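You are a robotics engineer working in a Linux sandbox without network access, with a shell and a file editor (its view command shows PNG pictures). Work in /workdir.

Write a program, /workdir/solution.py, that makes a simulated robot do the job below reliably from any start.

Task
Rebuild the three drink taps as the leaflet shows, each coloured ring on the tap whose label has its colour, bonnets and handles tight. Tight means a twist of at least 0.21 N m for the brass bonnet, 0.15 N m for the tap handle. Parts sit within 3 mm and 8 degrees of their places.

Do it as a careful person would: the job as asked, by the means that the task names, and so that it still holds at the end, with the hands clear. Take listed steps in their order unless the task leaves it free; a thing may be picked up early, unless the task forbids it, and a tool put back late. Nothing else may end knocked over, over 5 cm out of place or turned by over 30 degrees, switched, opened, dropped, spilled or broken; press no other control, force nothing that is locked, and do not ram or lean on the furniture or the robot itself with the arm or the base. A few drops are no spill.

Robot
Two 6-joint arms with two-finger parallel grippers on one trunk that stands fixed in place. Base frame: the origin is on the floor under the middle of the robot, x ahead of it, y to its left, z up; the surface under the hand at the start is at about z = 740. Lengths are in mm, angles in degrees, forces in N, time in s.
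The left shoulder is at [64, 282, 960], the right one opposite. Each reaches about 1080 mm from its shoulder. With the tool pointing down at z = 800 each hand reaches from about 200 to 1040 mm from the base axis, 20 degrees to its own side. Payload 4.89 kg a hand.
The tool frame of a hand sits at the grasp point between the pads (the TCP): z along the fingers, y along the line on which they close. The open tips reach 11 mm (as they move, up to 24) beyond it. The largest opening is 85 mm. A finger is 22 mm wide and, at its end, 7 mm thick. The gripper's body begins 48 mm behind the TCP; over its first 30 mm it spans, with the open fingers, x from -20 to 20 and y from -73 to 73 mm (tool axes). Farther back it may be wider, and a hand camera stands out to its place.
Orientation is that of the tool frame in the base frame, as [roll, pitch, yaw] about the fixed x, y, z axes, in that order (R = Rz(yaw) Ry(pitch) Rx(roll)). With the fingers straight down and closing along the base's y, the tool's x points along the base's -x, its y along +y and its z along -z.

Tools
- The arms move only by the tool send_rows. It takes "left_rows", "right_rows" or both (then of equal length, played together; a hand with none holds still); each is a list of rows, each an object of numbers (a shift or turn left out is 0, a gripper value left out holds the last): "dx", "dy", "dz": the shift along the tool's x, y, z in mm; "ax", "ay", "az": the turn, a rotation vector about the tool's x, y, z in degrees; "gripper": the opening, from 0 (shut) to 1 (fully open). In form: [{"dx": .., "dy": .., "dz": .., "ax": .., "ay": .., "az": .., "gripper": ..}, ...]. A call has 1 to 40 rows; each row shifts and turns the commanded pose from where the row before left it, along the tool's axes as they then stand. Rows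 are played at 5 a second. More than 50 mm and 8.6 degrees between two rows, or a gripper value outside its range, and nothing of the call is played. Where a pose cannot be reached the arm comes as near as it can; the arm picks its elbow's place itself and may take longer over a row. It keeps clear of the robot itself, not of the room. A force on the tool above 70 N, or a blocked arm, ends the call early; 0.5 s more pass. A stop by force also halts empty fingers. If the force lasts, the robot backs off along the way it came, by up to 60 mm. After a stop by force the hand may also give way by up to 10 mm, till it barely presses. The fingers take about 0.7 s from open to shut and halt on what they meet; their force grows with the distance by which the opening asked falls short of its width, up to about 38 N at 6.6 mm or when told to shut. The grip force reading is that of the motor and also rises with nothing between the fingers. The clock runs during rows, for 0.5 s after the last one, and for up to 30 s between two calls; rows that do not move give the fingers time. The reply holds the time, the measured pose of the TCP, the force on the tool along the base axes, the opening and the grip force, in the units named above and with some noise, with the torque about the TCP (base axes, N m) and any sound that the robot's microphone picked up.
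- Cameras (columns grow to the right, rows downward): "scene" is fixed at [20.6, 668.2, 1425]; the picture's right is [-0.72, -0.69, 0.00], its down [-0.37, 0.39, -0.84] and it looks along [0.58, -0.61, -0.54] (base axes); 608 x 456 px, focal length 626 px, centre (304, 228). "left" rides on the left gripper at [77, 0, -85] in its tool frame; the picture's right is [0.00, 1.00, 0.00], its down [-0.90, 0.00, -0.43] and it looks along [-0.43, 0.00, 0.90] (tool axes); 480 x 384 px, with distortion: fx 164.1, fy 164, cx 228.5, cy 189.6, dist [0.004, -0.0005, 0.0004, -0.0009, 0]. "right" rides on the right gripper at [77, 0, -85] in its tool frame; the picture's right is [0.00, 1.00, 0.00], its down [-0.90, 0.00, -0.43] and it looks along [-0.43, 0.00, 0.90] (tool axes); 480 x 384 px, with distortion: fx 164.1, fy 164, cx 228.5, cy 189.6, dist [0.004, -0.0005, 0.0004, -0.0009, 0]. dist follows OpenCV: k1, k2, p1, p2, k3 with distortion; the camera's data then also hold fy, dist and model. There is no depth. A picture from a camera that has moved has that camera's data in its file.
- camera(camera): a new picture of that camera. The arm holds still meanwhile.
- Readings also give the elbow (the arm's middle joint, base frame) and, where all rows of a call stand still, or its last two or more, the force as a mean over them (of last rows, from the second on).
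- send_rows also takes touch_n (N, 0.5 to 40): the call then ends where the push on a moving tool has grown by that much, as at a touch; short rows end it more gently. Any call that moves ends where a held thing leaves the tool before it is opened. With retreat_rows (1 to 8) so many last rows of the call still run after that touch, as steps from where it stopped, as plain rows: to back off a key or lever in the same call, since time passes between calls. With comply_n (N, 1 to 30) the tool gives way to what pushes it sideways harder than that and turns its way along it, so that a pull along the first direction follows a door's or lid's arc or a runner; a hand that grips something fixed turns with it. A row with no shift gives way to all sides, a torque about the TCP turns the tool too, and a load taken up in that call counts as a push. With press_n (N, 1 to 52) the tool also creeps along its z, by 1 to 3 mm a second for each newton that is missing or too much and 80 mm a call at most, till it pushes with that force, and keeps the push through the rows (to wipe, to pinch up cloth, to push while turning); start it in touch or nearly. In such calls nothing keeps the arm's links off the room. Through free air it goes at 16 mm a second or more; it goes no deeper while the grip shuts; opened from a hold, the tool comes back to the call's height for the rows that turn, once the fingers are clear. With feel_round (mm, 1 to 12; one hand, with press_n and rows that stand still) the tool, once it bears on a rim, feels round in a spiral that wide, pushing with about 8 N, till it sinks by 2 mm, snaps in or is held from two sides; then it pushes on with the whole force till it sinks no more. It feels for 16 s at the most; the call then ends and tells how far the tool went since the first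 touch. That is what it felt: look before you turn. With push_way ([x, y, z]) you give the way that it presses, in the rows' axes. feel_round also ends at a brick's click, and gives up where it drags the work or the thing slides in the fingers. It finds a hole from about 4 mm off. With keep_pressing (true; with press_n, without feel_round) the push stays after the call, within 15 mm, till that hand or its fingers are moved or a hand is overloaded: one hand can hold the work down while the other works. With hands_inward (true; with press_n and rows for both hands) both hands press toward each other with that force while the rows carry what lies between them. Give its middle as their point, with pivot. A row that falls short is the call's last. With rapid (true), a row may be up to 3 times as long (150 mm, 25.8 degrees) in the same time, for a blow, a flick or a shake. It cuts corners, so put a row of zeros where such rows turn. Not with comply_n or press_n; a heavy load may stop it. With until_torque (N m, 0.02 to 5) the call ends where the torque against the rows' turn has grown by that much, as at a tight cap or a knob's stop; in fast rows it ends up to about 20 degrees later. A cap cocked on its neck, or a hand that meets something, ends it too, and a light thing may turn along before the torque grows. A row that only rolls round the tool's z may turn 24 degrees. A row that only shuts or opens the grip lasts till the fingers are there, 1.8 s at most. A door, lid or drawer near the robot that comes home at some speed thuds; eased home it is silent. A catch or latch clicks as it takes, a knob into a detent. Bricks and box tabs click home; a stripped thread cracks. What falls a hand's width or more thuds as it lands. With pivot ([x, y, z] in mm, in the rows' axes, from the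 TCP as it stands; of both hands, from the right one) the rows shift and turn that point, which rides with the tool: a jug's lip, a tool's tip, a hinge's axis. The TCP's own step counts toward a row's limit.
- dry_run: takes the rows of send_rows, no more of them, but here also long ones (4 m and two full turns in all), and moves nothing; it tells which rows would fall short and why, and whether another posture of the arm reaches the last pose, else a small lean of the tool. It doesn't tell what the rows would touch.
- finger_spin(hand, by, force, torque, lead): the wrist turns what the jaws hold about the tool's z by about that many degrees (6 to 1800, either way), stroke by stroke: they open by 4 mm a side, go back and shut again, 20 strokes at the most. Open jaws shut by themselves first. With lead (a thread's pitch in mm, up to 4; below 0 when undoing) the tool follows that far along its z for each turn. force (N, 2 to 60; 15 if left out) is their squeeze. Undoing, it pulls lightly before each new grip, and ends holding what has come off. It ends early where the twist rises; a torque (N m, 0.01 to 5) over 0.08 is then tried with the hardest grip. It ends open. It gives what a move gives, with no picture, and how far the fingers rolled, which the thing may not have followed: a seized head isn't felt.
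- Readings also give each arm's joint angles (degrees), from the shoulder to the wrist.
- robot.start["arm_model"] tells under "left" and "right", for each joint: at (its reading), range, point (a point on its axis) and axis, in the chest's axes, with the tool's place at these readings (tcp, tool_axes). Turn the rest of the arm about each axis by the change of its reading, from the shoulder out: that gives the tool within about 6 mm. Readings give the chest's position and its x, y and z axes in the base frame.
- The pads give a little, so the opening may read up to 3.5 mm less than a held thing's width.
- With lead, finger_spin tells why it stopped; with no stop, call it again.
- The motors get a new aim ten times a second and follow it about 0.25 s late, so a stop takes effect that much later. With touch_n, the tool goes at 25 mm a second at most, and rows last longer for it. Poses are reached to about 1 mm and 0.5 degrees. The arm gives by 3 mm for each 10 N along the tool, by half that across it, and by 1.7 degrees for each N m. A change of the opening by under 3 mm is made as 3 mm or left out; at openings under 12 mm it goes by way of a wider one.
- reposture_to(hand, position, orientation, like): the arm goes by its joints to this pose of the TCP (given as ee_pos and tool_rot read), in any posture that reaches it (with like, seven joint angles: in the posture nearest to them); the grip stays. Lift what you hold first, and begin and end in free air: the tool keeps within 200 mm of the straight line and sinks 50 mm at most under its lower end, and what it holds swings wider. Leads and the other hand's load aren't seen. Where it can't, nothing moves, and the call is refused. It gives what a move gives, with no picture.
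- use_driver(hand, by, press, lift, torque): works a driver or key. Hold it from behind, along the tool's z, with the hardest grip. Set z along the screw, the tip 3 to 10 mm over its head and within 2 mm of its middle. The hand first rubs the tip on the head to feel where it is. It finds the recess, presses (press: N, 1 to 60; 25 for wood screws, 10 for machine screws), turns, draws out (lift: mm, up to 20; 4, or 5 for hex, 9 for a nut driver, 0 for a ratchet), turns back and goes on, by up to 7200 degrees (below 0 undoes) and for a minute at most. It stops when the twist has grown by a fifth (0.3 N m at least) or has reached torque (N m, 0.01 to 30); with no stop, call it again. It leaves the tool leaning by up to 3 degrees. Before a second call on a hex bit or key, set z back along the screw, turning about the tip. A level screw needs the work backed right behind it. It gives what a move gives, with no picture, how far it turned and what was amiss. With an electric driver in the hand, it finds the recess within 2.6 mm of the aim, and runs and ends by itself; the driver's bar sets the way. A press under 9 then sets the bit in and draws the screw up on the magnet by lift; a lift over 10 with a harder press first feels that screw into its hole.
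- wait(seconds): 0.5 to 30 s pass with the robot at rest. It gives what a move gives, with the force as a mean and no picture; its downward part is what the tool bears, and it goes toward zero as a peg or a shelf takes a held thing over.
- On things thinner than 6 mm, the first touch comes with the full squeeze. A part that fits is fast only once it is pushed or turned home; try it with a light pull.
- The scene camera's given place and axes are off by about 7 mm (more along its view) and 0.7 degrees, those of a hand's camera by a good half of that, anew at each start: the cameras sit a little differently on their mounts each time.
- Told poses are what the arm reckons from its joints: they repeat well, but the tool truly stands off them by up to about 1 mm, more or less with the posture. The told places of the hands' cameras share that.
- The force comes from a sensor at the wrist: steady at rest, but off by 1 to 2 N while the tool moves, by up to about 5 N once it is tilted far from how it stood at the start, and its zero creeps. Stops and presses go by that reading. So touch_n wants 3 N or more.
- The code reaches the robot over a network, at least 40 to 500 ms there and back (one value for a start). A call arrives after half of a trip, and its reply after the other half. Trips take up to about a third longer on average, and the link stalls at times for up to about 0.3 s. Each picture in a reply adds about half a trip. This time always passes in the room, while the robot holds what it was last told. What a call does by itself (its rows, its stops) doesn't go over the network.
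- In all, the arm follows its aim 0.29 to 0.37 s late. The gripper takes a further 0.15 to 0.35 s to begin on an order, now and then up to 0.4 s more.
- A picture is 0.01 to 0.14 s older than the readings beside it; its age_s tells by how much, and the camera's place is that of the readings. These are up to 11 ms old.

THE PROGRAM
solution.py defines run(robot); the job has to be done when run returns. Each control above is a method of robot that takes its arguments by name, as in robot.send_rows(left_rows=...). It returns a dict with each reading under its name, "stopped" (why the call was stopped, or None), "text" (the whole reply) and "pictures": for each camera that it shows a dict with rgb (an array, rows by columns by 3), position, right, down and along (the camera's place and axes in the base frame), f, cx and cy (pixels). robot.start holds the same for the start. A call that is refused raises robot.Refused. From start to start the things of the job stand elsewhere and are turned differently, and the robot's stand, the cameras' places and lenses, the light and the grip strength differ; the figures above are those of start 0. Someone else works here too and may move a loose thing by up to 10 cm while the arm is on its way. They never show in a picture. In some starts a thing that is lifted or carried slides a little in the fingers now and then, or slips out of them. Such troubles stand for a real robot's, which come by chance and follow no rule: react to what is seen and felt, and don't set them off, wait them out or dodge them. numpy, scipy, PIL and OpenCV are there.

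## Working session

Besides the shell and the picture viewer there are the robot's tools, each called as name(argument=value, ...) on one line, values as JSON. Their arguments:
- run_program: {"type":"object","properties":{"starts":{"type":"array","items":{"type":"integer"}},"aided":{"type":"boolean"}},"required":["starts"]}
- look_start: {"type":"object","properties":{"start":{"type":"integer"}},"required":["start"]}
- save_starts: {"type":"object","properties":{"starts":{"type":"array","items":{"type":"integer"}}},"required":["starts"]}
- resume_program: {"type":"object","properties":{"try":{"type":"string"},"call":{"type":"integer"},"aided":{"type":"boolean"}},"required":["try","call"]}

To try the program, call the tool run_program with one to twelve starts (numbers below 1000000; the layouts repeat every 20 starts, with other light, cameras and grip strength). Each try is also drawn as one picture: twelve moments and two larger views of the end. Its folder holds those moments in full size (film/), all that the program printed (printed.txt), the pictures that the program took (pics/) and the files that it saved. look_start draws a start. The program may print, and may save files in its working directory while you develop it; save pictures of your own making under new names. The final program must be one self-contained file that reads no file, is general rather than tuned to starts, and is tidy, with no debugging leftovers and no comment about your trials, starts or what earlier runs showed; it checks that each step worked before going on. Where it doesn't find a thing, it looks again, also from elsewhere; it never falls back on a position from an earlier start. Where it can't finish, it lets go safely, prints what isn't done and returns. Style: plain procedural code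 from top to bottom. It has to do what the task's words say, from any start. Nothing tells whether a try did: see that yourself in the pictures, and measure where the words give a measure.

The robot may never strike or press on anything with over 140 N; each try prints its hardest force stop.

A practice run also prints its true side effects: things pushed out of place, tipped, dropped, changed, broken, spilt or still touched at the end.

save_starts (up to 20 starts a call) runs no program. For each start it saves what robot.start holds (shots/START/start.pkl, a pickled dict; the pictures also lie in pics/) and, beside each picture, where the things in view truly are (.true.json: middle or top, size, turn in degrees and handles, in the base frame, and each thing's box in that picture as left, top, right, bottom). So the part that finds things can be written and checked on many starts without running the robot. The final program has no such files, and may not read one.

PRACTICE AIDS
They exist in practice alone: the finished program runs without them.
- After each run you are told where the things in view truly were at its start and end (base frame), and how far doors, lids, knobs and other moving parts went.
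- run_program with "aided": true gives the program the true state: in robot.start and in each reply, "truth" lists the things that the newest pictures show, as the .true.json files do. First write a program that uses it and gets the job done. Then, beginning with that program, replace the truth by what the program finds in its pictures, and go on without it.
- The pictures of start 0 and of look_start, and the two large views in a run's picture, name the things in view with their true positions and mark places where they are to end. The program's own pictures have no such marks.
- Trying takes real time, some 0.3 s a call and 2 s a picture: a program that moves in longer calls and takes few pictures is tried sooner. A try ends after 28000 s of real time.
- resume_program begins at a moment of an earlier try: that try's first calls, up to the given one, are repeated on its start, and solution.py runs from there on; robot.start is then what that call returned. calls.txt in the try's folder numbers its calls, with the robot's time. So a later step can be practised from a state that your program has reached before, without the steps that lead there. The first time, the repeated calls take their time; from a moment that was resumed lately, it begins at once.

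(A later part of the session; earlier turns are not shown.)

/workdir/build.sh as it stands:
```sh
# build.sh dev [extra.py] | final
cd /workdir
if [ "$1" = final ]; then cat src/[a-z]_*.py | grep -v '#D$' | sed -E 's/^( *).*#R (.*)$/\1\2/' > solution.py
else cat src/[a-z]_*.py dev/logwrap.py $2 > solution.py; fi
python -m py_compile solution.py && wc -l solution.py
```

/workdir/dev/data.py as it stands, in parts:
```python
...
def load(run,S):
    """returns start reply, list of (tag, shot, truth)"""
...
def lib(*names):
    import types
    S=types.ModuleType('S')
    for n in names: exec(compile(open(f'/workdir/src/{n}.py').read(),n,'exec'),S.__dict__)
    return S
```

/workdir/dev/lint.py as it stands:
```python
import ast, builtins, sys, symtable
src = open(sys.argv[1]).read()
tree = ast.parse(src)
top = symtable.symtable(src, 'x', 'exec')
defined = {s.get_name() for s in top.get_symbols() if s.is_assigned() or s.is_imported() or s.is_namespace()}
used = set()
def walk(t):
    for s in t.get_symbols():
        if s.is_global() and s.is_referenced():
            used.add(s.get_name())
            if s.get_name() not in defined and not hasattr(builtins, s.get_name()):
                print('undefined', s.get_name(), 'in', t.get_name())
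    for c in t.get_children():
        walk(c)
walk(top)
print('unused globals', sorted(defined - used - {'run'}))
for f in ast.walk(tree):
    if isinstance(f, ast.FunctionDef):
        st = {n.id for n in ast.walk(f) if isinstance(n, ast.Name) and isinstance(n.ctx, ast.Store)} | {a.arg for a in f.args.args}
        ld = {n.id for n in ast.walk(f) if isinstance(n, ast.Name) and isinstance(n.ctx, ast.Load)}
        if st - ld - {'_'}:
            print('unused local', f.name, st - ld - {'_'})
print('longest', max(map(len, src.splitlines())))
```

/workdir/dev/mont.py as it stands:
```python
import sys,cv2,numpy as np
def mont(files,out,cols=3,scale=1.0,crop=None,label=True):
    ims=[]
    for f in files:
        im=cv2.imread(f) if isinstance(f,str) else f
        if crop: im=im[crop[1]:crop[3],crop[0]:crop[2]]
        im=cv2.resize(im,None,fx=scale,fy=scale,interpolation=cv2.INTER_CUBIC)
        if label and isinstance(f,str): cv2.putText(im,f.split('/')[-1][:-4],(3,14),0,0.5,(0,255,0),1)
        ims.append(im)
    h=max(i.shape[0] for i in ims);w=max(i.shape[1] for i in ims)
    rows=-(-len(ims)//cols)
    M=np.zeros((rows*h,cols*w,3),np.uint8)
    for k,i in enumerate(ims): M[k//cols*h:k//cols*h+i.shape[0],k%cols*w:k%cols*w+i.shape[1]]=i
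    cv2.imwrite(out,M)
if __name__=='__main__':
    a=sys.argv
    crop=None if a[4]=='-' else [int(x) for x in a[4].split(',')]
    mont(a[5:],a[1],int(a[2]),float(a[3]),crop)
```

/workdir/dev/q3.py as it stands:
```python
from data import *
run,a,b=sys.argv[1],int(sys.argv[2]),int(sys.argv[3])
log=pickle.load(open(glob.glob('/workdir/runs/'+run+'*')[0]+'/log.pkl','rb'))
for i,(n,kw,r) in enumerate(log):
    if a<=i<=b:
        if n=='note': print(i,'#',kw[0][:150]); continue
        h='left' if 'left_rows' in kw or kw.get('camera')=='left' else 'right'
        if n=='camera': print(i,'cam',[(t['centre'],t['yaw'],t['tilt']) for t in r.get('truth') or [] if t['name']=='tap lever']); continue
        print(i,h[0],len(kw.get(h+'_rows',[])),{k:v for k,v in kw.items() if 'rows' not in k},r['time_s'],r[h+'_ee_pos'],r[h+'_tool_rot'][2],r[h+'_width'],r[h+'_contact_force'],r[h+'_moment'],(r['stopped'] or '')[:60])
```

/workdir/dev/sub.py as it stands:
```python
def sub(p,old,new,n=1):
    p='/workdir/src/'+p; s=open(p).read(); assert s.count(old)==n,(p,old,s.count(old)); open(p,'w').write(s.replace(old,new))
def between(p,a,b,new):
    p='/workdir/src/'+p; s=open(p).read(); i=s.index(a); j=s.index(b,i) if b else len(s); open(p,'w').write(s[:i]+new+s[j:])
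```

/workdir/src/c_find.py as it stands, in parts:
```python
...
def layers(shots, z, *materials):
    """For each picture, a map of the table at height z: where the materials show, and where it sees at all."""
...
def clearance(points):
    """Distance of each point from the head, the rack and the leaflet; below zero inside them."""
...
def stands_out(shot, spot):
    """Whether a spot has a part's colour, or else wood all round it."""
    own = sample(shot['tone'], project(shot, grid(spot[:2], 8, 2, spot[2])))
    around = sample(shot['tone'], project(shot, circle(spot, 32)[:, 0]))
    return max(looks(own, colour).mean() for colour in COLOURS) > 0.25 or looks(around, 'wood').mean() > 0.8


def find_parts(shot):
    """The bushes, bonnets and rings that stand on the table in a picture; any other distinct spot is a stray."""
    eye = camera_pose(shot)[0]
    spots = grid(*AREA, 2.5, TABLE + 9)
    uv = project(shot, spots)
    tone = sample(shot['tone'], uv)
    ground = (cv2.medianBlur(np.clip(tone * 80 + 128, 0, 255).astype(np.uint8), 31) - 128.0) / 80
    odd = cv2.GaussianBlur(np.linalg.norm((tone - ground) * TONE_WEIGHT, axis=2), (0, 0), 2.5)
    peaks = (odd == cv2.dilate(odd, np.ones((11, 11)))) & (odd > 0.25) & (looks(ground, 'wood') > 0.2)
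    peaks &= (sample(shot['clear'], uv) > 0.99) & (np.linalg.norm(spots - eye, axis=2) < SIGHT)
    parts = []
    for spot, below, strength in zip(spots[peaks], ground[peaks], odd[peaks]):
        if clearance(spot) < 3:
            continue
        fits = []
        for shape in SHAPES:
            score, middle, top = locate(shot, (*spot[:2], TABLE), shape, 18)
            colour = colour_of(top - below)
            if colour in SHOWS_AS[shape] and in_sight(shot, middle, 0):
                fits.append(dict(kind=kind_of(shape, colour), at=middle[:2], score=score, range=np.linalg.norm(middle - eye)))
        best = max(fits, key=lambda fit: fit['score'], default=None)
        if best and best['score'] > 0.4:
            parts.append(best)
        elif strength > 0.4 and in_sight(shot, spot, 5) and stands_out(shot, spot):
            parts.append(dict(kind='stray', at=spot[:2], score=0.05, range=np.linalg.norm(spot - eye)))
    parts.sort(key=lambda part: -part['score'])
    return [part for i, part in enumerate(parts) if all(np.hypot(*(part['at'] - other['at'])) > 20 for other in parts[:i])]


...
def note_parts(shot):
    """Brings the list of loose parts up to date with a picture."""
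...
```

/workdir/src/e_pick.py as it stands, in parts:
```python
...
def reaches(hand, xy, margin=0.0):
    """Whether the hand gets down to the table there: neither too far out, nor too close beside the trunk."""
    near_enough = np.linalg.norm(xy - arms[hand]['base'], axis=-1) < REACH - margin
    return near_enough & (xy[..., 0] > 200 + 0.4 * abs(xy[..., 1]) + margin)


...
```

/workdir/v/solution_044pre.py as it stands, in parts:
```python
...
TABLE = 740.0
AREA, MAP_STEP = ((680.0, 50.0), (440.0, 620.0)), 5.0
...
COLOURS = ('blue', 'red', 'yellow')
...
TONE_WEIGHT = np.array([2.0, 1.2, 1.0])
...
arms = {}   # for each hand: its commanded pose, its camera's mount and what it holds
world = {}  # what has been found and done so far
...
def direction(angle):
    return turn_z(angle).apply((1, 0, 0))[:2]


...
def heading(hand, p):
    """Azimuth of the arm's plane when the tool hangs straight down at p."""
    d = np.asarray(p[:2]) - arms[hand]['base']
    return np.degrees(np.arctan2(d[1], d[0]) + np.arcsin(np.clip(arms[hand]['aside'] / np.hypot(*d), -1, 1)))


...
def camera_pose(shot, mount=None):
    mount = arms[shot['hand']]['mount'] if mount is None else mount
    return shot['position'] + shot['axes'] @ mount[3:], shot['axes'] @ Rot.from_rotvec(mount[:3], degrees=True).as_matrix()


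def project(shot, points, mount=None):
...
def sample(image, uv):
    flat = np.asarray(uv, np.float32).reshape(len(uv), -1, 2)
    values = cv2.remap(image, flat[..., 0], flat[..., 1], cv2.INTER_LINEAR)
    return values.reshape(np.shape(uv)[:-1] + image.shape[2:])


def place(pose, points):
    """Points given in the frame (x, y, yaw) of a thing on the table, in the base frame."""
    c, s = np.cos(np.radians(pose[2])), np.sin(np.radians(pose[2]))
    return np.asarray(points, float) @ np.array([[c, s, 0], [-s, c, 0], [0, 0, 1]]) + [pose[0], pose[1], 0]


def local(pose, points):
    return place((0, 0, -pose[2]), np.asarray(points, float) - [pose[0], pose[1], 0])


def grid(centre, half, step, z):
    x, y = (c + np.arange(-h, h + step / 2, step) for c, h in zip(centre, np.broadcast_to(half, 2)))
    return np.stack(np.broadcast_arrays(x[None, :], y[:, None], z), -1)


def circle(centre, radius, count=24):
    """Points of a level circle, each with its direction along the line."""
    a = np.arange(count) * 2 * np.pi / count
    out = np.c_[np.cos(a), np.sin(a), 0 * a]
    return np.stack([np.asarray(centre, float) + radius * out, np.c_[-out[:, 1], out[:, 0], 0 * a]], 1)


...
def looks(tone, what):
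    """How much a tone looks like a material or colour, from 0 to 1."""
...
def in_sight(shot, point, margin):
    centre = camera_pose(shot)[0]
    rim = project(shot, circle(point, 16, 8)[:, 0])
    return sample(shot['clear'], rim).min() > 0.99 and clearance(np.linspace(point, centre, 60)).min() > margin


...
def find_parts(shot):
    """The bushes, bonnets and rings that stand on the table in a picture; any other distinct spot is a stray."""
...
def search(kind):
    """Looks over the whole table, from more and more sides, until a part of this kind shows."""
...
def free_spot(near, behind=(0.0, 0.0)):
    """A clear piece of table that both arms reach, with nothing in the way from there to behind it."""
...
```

View /workdir/v/a.png

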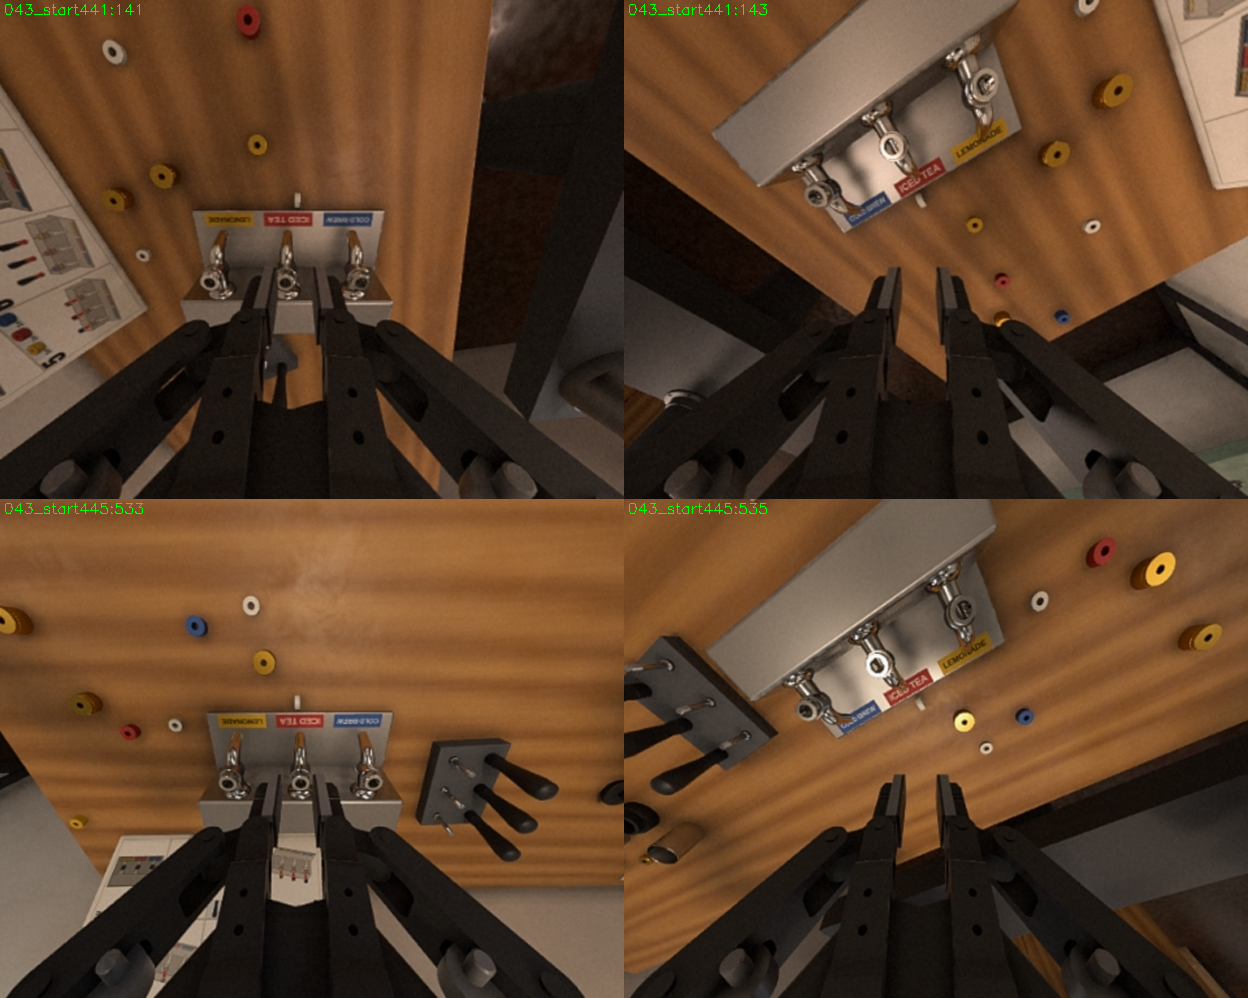

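```bash
cd /workdir/dev && cat > t32.py <<'EOF'
# stray detection beside fixtures: replays pictures of a run with its fixtures as logged
from data import *
import re
def setup(run,S):
    txt=open(run+'/log.txt').read()
    num=lambda s:np.array([float(x) for x in re.findall(r'-?\d+\.?\d*(?:e-?\d+)?',s)])
    start,shots=load(run,S)
    m=re.search(r'\] calibrated (\[.*?\]) \S+ (\[.*?\])',txt); S.world['head']=num(m[1]); S.arms['left']['mount']=num(m[2])
    m=re.search(r'right calibrated (\[.*?\]) \S+ (\[.*?\])',txt)
    if m: S.arms['right']['mount']=num(m[2])
    S.world['rack']=num(re.findall(r'\] rack (\[.*?\])',txt)[0])
    m=re.findall(r"'leaflet': \((\[.*?\])",txt)
    if m: S.world['leaflet']=num(m[-1])
    return shots
if __name__=='__main__':
    S=lib('a_motion','b_camera','c_find','d_look'); S.log=lambda *a:None
    for run,tag in (('043_start441','placed bush'),('043_start445','placed bush')):
        shots=setup('/workdir/runs/'+run,S)
        idx=[i for i,(t,s,tr) in enumerate(shots) if t and tag in t]
        at=S.place(S.world['head'],(-13,-75,0) if '441' in run else (5,-75,0))[:2]
        out=[]
        for i in range(idx[0]-2,idx[-1]+1):
            near=[(p['kind'],(p['at']-at).round().tolist()) for p in S.find_parts(shots[i][1]) if np.hypot(*(p['at']-at))<25]
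            out.append((i,bool(S.in_sight(shots[i][1],np.r_[at,749],5)),near))
        print(run,[o for o in out if o[1] or o[2]])
EOF
python t32.py
```

```text
043_start441 [(34, True, []), (35, True, []), (39, True, []), (40, True, []), (41, True, []), (42, True, []), (43, True, []), (47, True, []), (48, True, []), (50, True, []), (57, True, []), (59, True, []), (61, True, []), (62, True, [])]
043_start445 [(83, True, []), (84, True, []), (85, True, []), (89, True, []), (90, True, []), (91, True, []), (99, True, []), (108, True, [])]
```

```bash
cd /workdir && rm -rf src_v4 && cp -r src src_v4 && cd dev && cat > t33.py <<'EOF'
# counts of strays in all pictures of whole runs (nearly all of them are false)
from t32 import *
from multiprocessing import Pool
def one(a):
    run,src=a
    import types
    S=types.ModuleType('S')
    for n in ('a_motion','b_camera','c_find','d_look'): exec(compile(open(f'/workdir/{src}/{n}.py').read(),n,'exec'),S.__dict__)
    S.log=lambda *a:None
    shots=setup(run,S); out=[]; good=0
    for i,(t,s,tr) in enumerate(shots[:6]):
        for p in S.find_parts(s):
            if p['at'][1]>=500: continue
            if p['kind']=='stray': out.append((i,S.local(S.world['head'],(*p['at'],0))[:2].round().astype(int).tolist(),round(float(S.clearance((*p['at'],749))))))
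            else: good+=1
    return run[-3:],good,out
if __name__=='__main__':
    runs=sorted(glob.glob('/workdir/runs/042_*')+glob.glob('/workdir/runs/036_*'))
    for src in sys.argv[1:]:
        with Pool(6) as P: res=P.map(one,[(r,src) for r in runs])
        print(src,'parts',sum(r[1] for r in res),'strays',sum(len(r[2]) for r in res),'near fixtures',[(r[0],o) for r in res for o in r[2] if o[2]<40])
EOF
python - <<'EOF'
from sub import *
sub('c_find.py',"""    odd = cv2.GaussianBlur(np.linalg.norm((tone - ground) * TONE_WEIGHT, axis=2), (0, 0), 2.5)
""","""    odd = cv2.GaussianBlur(np.linalg.norm((tone - ground) * TONE_WEIGHT, axis=2) * (clearance(spots) > 3), (0, 0), 2.5)
""")
sub('c_find.py',"""        if clearance(spot) < 3:
            continue
""","")
sub('c_find.py','''    """Whether a spot has a part's colour, or else wood all round it."""
    own = sample(shot['tone'], project(shot, grid(spot[:2], 8, 2, spot[2])))
    around = sample(shot['tone'], project(shot, circle(spot, 32)[:, 0]))
''','''    """Whether a spot has a part's colour, or else wood round it wherever the table is bare."""
    own = sample(shot['tone'], project(shot, grid(spot[:2], 8, 2, spot[2])))
    rim = circle(spot, 32)[:, 0]
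    around = sample(shot['tone'], project(shot, rim[clearance(rim) > min(3, np.median(clearance(rim)))]))
''')
EOF
nproc; python t32.py; time python t33.py src_v4 src
```

```text
2
043_start441 [(34, True, [('stray', [-0.0, -0.0])]), (35, True, [('stray', [-0.0, -0.0])]), (39, True, [('stray', [2.0, -0.0])]), (40, True, [('stray', [-0.0, -0.0])]), (41, True, [('stray', [-0.0, -0.0])]), (42, True, [('stray', [2.0, -0.0])]), (43, True, [('stray', [2.0, -0.0])]), (47, True, [('stray', [-0.0, -0.0])]), (48, True, [('stray', [-0.0, 2.0])]), (50, True, [('stray', [-0.0, -0.0])]), (57, True, [('stray', [-0.0, -0.0])]), (59, True, [('stray', [-0.0, -0.0])]), (61, True, [('stray', [-0.0, -0.0])]), (62, True, [('stray', [-0.0, -0.0])])]
043_start445 [(83, True, [('stray', [1.0, 0.0])]), (84, True, []), (85, True, [('stray', [-1.0, 0.0])]), (89, True, [('stray', [1.0, 5.0])]), (90, True, [('stray', [1.0, 3.0])]), (91, True, [('stray', [-1.0, 5.0])]), (99, True, [('stray', [1.0, 3.0])]), (108, True, [('stray', [-1.0, 3.0])])]multiprocessing.pool.RemoteTraceback: 
"""
Traceback (most recent call last):
  File "/workdir/dev/t33.py", line 10, in one
    shots=setup(run,S); out=[]; good=0
  File "/workdir/dev/t32.py", line 5, in setup
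    txt=open(run+'/log.txt').read()
        ~~~~^^^^^^^^^^^^^^^^
FileNotFoundError: [Errno 2] No such file or directory: '/workdir/runs/036_start301/log.txt'
"""

The above exception was the direct cause of the following exception:

Traceback (most recent call last):
  File "/workdir/dev/t33.py", line 20, in <module>
    with Pool(6) as P: res=P.map(one,[(r,src) for r in runs])
                           ~~~~~^^^^^^^^^^^^^^^^^^^^^^^^^^^^^
FileNotFoundError: [Errno 2] No such file or directory: '/workdir/runs/036_start301/log.txt'

real	0m15.740s
user	0m26.220s
sys	0m4.252s
```

```bash
cd /workdir/dev && python - <<'EOF'
from sub import *
sub('c_find.py',"rim[clearance(rim) > min(3, np.median(clearance(rim)))]","rim[clearance(rim) >= min(3, clearance(rim).max())]")
EOF
ls -d ../runs/*/log.pkl | sed 's/.*runs.//; s/_.*//' | uniq -c | tail -14 | tr '\n' ' '
sed -i "s#glob.glob('/workdir/runs/042_\*')+glob.glob('/workdir/runs/036_\*')#[p[:-8] for p in glob.glob('/workdir/runs/04[02]_*/log.pkl')+glob.glob('/workdir/runs/03[3-5]_*/log.pkl')]#; s/Pool(6)/Pool(2)/" t33.py; time python t33.py src_v4 src 2>&1 | tail -5 | cut -c1-2500
```

```text
      4 029       4 030       3 031       1 032      12 033       3 034      12 035       3 037       6 038       4 039       6 040       3 041      10 042       4 043 src_v4 parts 1050 strays 53 near fixtures [('222', (3, [214, 77], 38)), ('231', (1, [-362, -85], 14))]
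src parts 1051 strays 149 near fixtures [('215', (1, [-124, 137], 8)), ('216', (2, [236, 265], 9)), ('216', (2, [-156, 185], 8)), ('216', (3, [-155, 183], 10)), ('217', (2, [-86, 112], 11)), ('217', (2, [-118, 112], 11)), ('217', (3, [175, 200], 13)), ('218', (1, [85, 110], 9)), ('218', (1, [45, 112], 11)), ('218', (1, [5, 112], 11)), ('218', (1, [-40, 112], 11)), ('218', (1, [-58, 189], 8)), ('218', (1, [-125, 115], 14)), ('218', (2, [85, 112], 11)), ('218', (2, [50, 112], 11)), ('218', (2, [0, 112], 11)), ('218', (2, [-37, 112], 11)), ('218', (2, [-70, 112], 11)), ('218', (3, [253, 157], 18)), ('219', (1, [-123, 194], 8)), ('220', (2, [128, 122], 18)), ('221', (2, [358, -263], 8)), ('222', (1, [-49, 194], 10)), ('222', (2, [-21, 111], 10)), ('222', (3, [214, 77], 38)), ('223', (1, [-302, -51], 8)), ('223', (2, [-250, 344], 9)), ('223', (2, [-302, -46], 8)), ('223', (3, [-302, -51], 8)), ('223', (3, [-151, -231], 6)), ('223', (4, [-146, -229], 7)), ('224', (1, [31, -151], 7)), ('225', (1, [-34, 208], 8)), ('225', (2, [-32, 208], 8)), ('225', (3, [-37, 205], 10)), ('227', (0, [-351, 127], 22)), ('228', (0, [138, 304], 8)), ('228', (2, [157, 75], 11)), ('214', (3, [73, 242], 7)), ('227', (0, [-351, 127], 22)), ('228', (0, [139, 304], 8)), ('228', (1, [258, -3], 8)), ('228', (2, [257, -8], 8)), ('228', (2, [158, 75], 12)), ('228', (3, [259, -1], 8)), ('230', (1, [-277, 172], 17)), ('231', (1, [-253, -213], 17)), ('231', (1, [-310, -152], 19)), ('231', (1, [-362, -85], 14)), ('232', (3, [-51, -209], 8)), ('233', (1, [-275, -183], 14)), ('234', (3, [186, 79], 14)), ('247', (0, [-348, 126], 20)), ('248', (0, [139, 307], 10)), ('248', (1, [258, -4], 8)), ('248', (2, [257, -6], 8)), ('248', (2, [156, 67], 10)), ('248', (3, [258, -4], 8)), ('254', (3, [73, 242], 7)), ('411', (1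, [-250, -217], 18)), ('411', (1, [-306, -156], 19)), ('411', (1, [-361, -89], 16)), ('412', (1, [-245, -104], 8)), ('412', (1, [5, -336], 8)), ('413', (1, [-273, -183], 16)), ('414', (3, [74, 243], 6)), ('415', (1, [-317, -31], 9)), ('415', (1, [-341, 51], 10)), ('420', (1, [-96, 156], 6)), ('420', (1, [-339, 4], 18)), ('420', (1, [-343, 87], 14)), ('420', (3, [270, 125], 12)), ('421', (1, [276, 124], 8)), ('421', (1, [162, 347], 17)), ('421', (2, [277, 122], 8)), ('421', (3, [276, 127], 8)), ('423', (1, [-105, -323], 14)), ('424', (1, [33, -150], 7)), ('425', (1, [-34, 207], 8)), ('425', (1, [-338, -24], 11)), ('425', (1, [-348, 63], 8)), ('425', (1, [-353, 148], 8)), ('425', (2, [-32, 207
real	2m17.096s
user	4m1.944s
sys	0m4.040s
```

```bash
cd /workdir && diff -r src_v4 src; cd dev && cat > t34.py <<'EOF'
# features of strays beside fixtures: true (043) against false (ordinary runs)
from t32 import *
from multiprocessing import Pool
def feats(S,s,p):
    spot=np.r_[p['at'],749]
    own=S.sample(s['tone'],S.project(s,S.grid(spot[:2],8,2,spot[2])))
    out=[round(float(S.clearance(spot))),round(float(S.looks(own,'white').mean()),2),round(float(max(S.looks(own,c).mean() for c in S.COLOURS)),2)]
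    for r in (18,32):
        rim=S.circle(spot,r)[:,0]; c=S.clearance(rim)
        w=S.looks(S.sample(s['tone'],S.project(s,rim)),'wood')
        out+=[round(float(w.mean()),2),round(float(w[c>=min(3,c.max())].mean()),2)]
    line=np.linspace(spot,S.camera_pose(s)[0],60)
    out.append(round(float(S.clearance(line).min())))
    out.append(round(p['range']))
    return out
def one(run):
    S=lib('a_motion','b_camera','c_find','d_look'); S.log=lambda *a:None
    shots=setup(run,S); out=[]
    if '043' in run:
        idx=[i for i,(t,s,tr) in enumerate(shots) if t and 'placed bush' in t]
        at=S.place(S.world['head'],(-13,-75,0) if '441' in run else (5,-75,0))[:2]
        for i in range(idx[0]-2,idx[-1]+1):
            out+=[(1,run[-3:],i,feats(S,shots[i][1],p)) for p in S.find_parts(shots[i][1]) if np.hypot(*(p['at']-at))<25]
    else:
        for i,(t,s,tr) in enumerate(shots[:6]):
            out+=[(0,run[-3:],i,feats(S,s,p)) for p in S.find_parts(s) if p['kind']=='stray' and p['at'][1]<500 and S.clearance((*p['at'],749))<40]
    return out
if __name__=='__main__':
    runs=['/workdir/runs/043_start441','/workdir/runs/043_start445']+[p[:-8] for p in sorted(glob.glob('/workdir/runs/042_*/log.pkl')+glob.glob('/workdir/runs/035_*/log.pkl'))]
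    with Pool(2) as P: res=sum(P.map(one,runs),[])
    pickle.dump(res,open('stray.pkl','wb'))
    print('clear white colour w18 w18free w32 w32free sight range')
    for k in (1,0):
        a=np.array([r[3] for r in res if r[0]==k]); print(k,len(a)); print(np.percentile(a,[0,10,50,90,100],axis=0).round(2))
EOF
python -c "
import numpy as np; np.set_printoptions(suppress=True,linewidth=200)
import runpy; runpy.run_path('t34.py',run_name='x')" ; sed -i 's/^from multiprocessing import Pool$/from multiprocessing import Pool\nnp.set_printoptions(suppress=True,linewidth=200)/' t34.py; time python t34.py
```

```text
diff -r src_v4/c_find.py src/c_find.py
158c158
<     """Whether a spot has a part's colour, or else wood all round it."""
---
>     """Whether a spot has a part's colour, or else wood round it wherever the table is bare."""
160c160,161
<     around = sample(shot['tone'], project(shot, circle(spot, 32)[:, 0]))
---
>     rim = circle(spot, 32)[:, 0]
>     around = sample(shot['tone'], project(shot, rim[clearance(rim) >= min(3, clearance(rim).max())]))
171c172
<     odd = cv2.GaussianBlur(np.linalg.norm((tone - ground) * TONE_WEIGHT, axis=2), (0, 0), 2.5)
---
>     odd = cv2.GaussianBlur(np.linalg.norm((tone - ground) * TONE_WEIGHT, axis=2) * (clearance(spots) > 3), (0, 0), 2.5)
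176,177d176
<         if clearance(spot) < 3:
<             continue
clear white colour w18 w18free w32 w32free sight range
1 21
[[ 11.     0.33   0.     0.7    0.9    0.64   0.96   7.   322.  ]
 [ 12.     0.4    0.     0.81   1.     0.67   1.    11.   330.  ]
 [ 13.     0.46   0.     0.88   1.     0.73   1.    13.   395.  ]
 [ 14.     0.62   0.     0.95   1.     0.79   1.    14.   484.  ]
 [ 14.     0.67   0.     1.     1.     0.81   1.    14.   543.  ]]
0 51
[[  6.     0.     0.     0.54   0.59   0.54   0.86   5.   369.  ]
 [  7.     0.     0.     0.55   0.74   0.6    0.93   6.   374.  ]
 [  8.     0.01   0.     0.59   0.87   0.67   0.94   8.   402.  ]
 [ 17.     0.65   0.     0.64   0.96   0.78   1.    12.   477.  ]
 [ 22.     0.8    0.41   0.78   1.     1.     1.    15.   513.  ]]
real	0m51.431s
user	1m36.782s
sys	0m2.735s
```

```bash
cd /workdir/dev && python - <<'EOF'
from sub import *
between('c_find.py','def stands_out','def find_parts','''def stands_out(shot, spot):
    """Whether a spot has a part's colour, or else wood all round it."""
    own = sample(shot['tone'], project(shot, grid(spot[:2], 8, 2, spot[2])))
    around = sample(shot['tone'], project(shot, [circle(spot, radius)[:, 0] for radius in (18, 32)]))
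    return max(looks(own, colour).mean() for colour in COLOURS) > 0.25 or looks(around, 'wood').mean(1).max() > 0.8


''')
EOF
python t32.py | cut -c1-900; time python t33.py src 2>&1 | tail -5 | cut -c1-1500
cat > t35.py <<'EOF'
# free spots for tipping, per layout and margins
from t32 import *
S=lib('a_motion','b_camera','c_find','d_look','e_pick'); S.log=lambda *a:None
seen=set()
for run in [p[:-8] for p in sorted(glob.glob('/workdir/runs/04[023]_*/log.pkl')+glob.glob('/workdir/runs/03[3-5]_*/log.pkl'),reverse=True)]:
    n=int(run[-3:])%20
    if n in seen: continue
    seen.add(n); shots=[s for t,s,tr in setup(run,S)[:6]]
    S.world['table']=S.layers(shots,740,'wood')[0].max(0)
    for s in shots: S.note_parts(s)
    out=[]
    for b in (240*S.direction(S.heading('right',S.TIP_AT)-70),(-100,0),(0,0)):
        try: out.append(S.free_spot(S.TIP_AT,b).round().tolist())
        except RuntimeError: out.append(None)
    print(n,len(S.world['parts']),out)
EOF
python t35.py
```

```text
043_start441 [(34, True, [('stray', [-0.0, -0.0])]), (35, True, [('stray', [-0.0, -0.0])]), (39, True, [('stray', [2.0, -0.0])]), (40, True, [('stray', [-0.0, -0.0])]), (41, True, [('stray', [-0.0, -0.0])]), (42, True, [('stray', [2.0, -0.0])]), (43, True, [('stray', [2.0, -0.0])]), (47, True, [('stray', [-0.0, -0.0])]), (48, True, [('stray', [-0.0, 2.0])]), (50, True, [('stray', [-0.0, -0.0])]), (57, True, [('stray', [-0.0, -0.0])]), (59, True, [('stray', [-0.0, -0.0])]), (61, True, []), (62, True, [('stray', [-0.0, -0.0])])]
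043_start445 [(83, True, [('stray', [1.0, 0.0])]), (84, True, []), (85, True, [('stray', [-1.0, 0.0])]), (89, True, [('stray', [1.0, 5.0])]), (90, True, [('stray', [1.0, 3.0])]), (91, True, [('stray', [-1.0, 5.0])]), (99, True, [('stray', [1.0, 3.0])]), (108, True, [('stray', [-1.0, 3.0])])]
src parts 1051 strays 60 near fixtures [('218', (1, [-125, 115], 14)), ('220', (2, [128, 122], 18)), ('222', (2, [174, 114], 16)), ('222', (3, [214, 77], 38)), ('228', (2, [157, 75], 11)), ('228', (2, [158, 75], 12)), ('231', (1, [-362, -85], 14)), ('428', (2, [157, 75], 11)), ('433', (2, [214, -73], 6))]
14 11 [[405.0, -290.0], [410.0, -280.0], [410.0, -280.0]]
8 11 [[425.0, -290.0], [450.0, -255.0], [500.0, -245.0]]
5 9 [[490.0, -265.0], [520.0, -245.0], [490.0, -265.0]]
1 9 [[435.0, -285.0], [485.0, -240.0], [485.0, -240.0]]
13 7 [[490.0, -265.0], [490.0, -265.0], [490.0, -265.0]]
12 9 [[515.0, -245.0], [500.0, -155.0], [515.0, -245.0]]
10 9 [[475.0, -275.0], [480.0, -265.0], [480.0, -265.0]]
4 10 [[455.0, -280.0], [460.0, -265.0], [460.0, -265.0]]
3 10 [[400.0, -310.0], [500.0, -260.0], [490.0, -265.0]]
0 9 [[485.0, -265.0], [490.0, -265.0], [490.0, -265.0]]
16 10 [[490.0, -265.0], [490.0, -265.0], [490.0, -265.0]]
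15 9 [[510.0, -250.0], [490.0, -265.0], [490.0, -265.0]]
11 9 [[490.0, -265.0], [490.0, -265.0], [490.0, -265.0]]
7 10 [[380.0, -320.0], [520.0, -195.0], [490.0, -225.0]]
9 9 [[490.0, -265.0], [490.0, -265.0], [490.0, -265.0]]
6 9 [[420.0, -305.0], [420.0, -305.0], [530.0, -230.0]]
2 10 [[460.0, -270.0], [460.0, -270.0], [460.0, -270.0]]
19 9 [[490.0, -265.0], [490.0, -265.0], [490.0, -265.0]]
18 10 [[510.0, -250.0], [500.0, -215.0], [510.0, -250.0]]
17 9 [[335.0, 15.0], [420.0, -205.0], [545.0, -215.0]]
real	1m17.535s
user	2m14.713s
sys	0m2.725s
```

```bash
cd /workdir/dev && cat > t36.py <<'EOF'
from t32 import *
S=lib('a_motion','b_camera','c_find','d_look','e_pick'); S.log=lambda *a:None
shots=setup('/workdir/runs/043_start454',S)
S.world['table']=S.layers([s for t,s,tr in shots[:6]],740,'wood')[0].max(0)
for i,(t,s,tr) in enumerate(shots):
    if t and 'FAIL Runtime' in t: break
    if s['tcp'][2]>975: S.note_parts(s)
print([(p['kind'],p['at'].round().tolist()) for p in S.world['parts']])
for b in (240*S.direction(S.heading('right',S.TIP_AT)-70),(-100,0),(0,0)):
    try: print(S.free_spot(S.TIP_AT,b))
    except RuntimeError as e: print(e)
EOF
python t36.py; python - <<'EOF'
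from sub import *
between('e_pick.py','def free_spot','def still_holding','''def free_spot(near, behind=(0.0, 0.0)):
    """A clear piece of table that both arms reach, with nothing in the way from there to behind it."""
    spots = grid(*AREA, MAP_STEP, TABLE + 5)
    ways = np.linspace(spots, spots + (*behind, 0), 4)
    room = clearance(ways).min(0) - 10
    for part in world['parts']:
        room = np.minimum(room, np.linalg.norm(ways[:3, ..., :2] - part['at'], axis=-1).min(0))
    good = cv2.blur(world['table'], (21, 21)) > 0.93
    for hand in arms:
        good &= reaches(hand, spots[..., :2], 50)
    good &= room >= np.clip(room[good].max(initial=0), 45, 65)
    if not good.any():
        raise RuntimeError('there is no free spot on the table')
    return min(spots[good][:, :2], key=lambda spot: np.linalg.norm(spot - near))


''')
EOF
python t36.py | tail -3; python t35.py; python pic.py a.png 3 1.5 100,100,380,384 043_start448:108 043_start448:114 043_start454:126 2>&1 | tail -1; python q3.py 043_start448 103 113 | cut -c1-130; python q3.py 043_start454 122 131 | cut -c1-130
```

```text
[('bonnet', [632.0, -109.0]), ('red ring', [509.0, -60.0]), ('bonnet', [552.0, -178.0]), ('bush', [558.0, -230.0]), ('bush', [406.0, -164.0]), ('blue ring', [468.0, -244.0]), ('yellow ring', [470.0, -308.0]), ('stray', [405.0, -275.0]), ('red ring', [658.0, -297.0]), ('bush', [700.0, -304.0]), ('stray', [545.0, 392.0]), ('stray', [620.0, 422.0])]
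there is no free spot on the table
[ 370. -220.]
[ 485. -180.]
[330.  50.]
[ 370. -220.]
[ 485. -180.]
14 11 [[405.0, -290.0], [410.0, -280.0], [410.0, -280.0]]
8 11 [[530.0, -235.0], [450.0, -255.0], [500.0, -245.0]]
5 9 [[490.0, -265.0], [500.0, -255.0], [490.0, -265.0]]
1 9 [[435.0, -285.0], [485.0, -240.0], [485.0, -240.0]]
13 7 [[490.0, -265.0], [490.0, -265.0], [490.0, -265.0]]
12 9 [[515.0, -245.0], [555.0, -170.0], [515.0, -245.0]]
10 9 [[475.0, -275.0], [480.0, -265.0], [480.0, -265.0]]
4 10 [[455.0, -280.0], [460.0, -265.0], [460.0, -265.0]]
3 10 [[400.0, -310.0], [500.0, -260.0], [490.0, -265.0]]
0 9 [[485.0, -265.0], [490.0, -265.0], [490.0, -265.0]]
16 10 [[490.0, -265.0], [490.0, -265.0], [490.0, -265.0]]
15 9 [[510.0, -250.0], [490.0, -265.0], [490.0, -265.0]]
11 9 [[490.0, -265.0], [490.0, -265.0], [490.0, -265.0]]
7 10 [[380.0, -320.0], [510.0, -210.0], [490.0, -225.0]]
9 9 [[490.0, -265.0], [490.0, -265.0], [490.0, -265.0]]
6 9 [[420.0, -305.0], [420.0, -305.0], [530.0, -230.0]]
2 10 [[460.0, -270.0], [460.0, -270.0], [460.0, -270.0]]
19 9 [[490.0, -265.0], [490.0, -265.0], [490.0, -265.0]]
18 10 [[510.0, -250.0], [500.0, -215.0], [510.0, -250.0]]
17 9 [[360.0, -65.0], [420.0, -205.0], [545.0, -215.0]]
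103 # ODD == bush upright 
104 # ODD draw bush [ 119. -294.] -69 20.8 39.7
105 r 8 {'rapid': True} 129.0 [708.8, -236.1, 935.1] 123.4 33.1 [0.1, 0.7, 0.2] [-0.11, 0.03, -0.01] 
106 r 5 {'rapid': True} 130.8 [708.9, -236.1, 935.5] 123.5 33.1 [0.0, 0.2, -0.4] [-0.04, 0.01, 0.0] 
107 r 7 {} 133.0 [708.6, -235.7, 787.6] 123.5 33.1 [0.1, 0.3, 0.0] [-0.04, 0.04, 0.0] 
108 r 4 {'touch_n': 6} 134.5 [708.8, -235.9, 768.1] 123.5 33.1 [0.0, 0.5, 0.0] [-0.07, 0.04, 0.01] 
109 # ODD down 0.10000000000002274
110 r 1 {} 136.1 [708.7, -235.4, 771.0] 123.5 0.0 [-0.8, 1.2, 5.5] [-0.13, 0.06, -0.03] 
111 # ODD width bush 0.0
112 r 1 {} 137.9 [708.6, -235.3, 771.1] 123.6 40.2 [0.4, 0.2, -1.0] [-0.08, 0.07, -0.03] 
113 r 1 {} 138.8 [708.5, -236.1, 802.7] 123.5 40.2 [0.0, 0.8, -0.3] [-0.12, 0.04, -0.04] 
122 # ODD draw bonnet [-155. -298.] -337 21.0 202.0
123 r 4 {} 164.5 [332.8, -238.2, 934.2] -28.2 49.6 [0.0, -0.5, 0.0] [0.07, 0.03, -0.05] 
124 r 11 {'rapid': True} 167.5 [389.2, -277.3, 934.6] -160.7 32.8 [-0.3, 0.4, 0.1] [-0.06, -0.01, -0.02] 
125 r 5 {'rapid': True} 169.4 [389.7, -278.0, 935.2] -160.6 32.8 [0.5, -0.4, -0.2] [0.12, 0.06, 0.02] 
126 r 7 {} 171.0 [389.1, -276.8, 804.0] -160.7 32.8 [0.8, -0.4, 0.1] [0.1, 0.14, 0.04] 
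127 r 8 {'touch_n': 6} 172.0 [389.1, -276.6, 803.0] -160.8 32.8 [0.6, -0.4, 0.3] [0.08, 0.13, 0.05] 
128 # ODD down 34.0
129 r 1 {} 173.7 [389.0, -276.6, 803.0] -160.8 0.0 [0.8, -0.5, 0.0] [0.1, 0.14, 0.05] 
130 # ODD width bonnet 0.0
131 r 1 {} 175.5 [389.0, -276.6, 803.0] -160.8 46.8 [0.5, -0.3, -0.3] [0.08, 0.1, 0.05] 
```

```bash
cd /workdir && sh build.sh final && python dev/lint.py solution.py && grep -nE "log\(|#D|#R|traceback|open\(|pickle|truth" solution.py; cp solution.py v/solution_044.py; rm -rf src_v5; cp -r src src_v5; md5sum solution.py
```

```text
1359 solution.py
unused globals []
longest 129
216:    red, green, blue = np.moveaxis(np.log((smooth + 6) / (arm['wood'] + 6)), 2, 0)
26c2f0be06e0607e13ad6bcfa71971b8  solution.py
```

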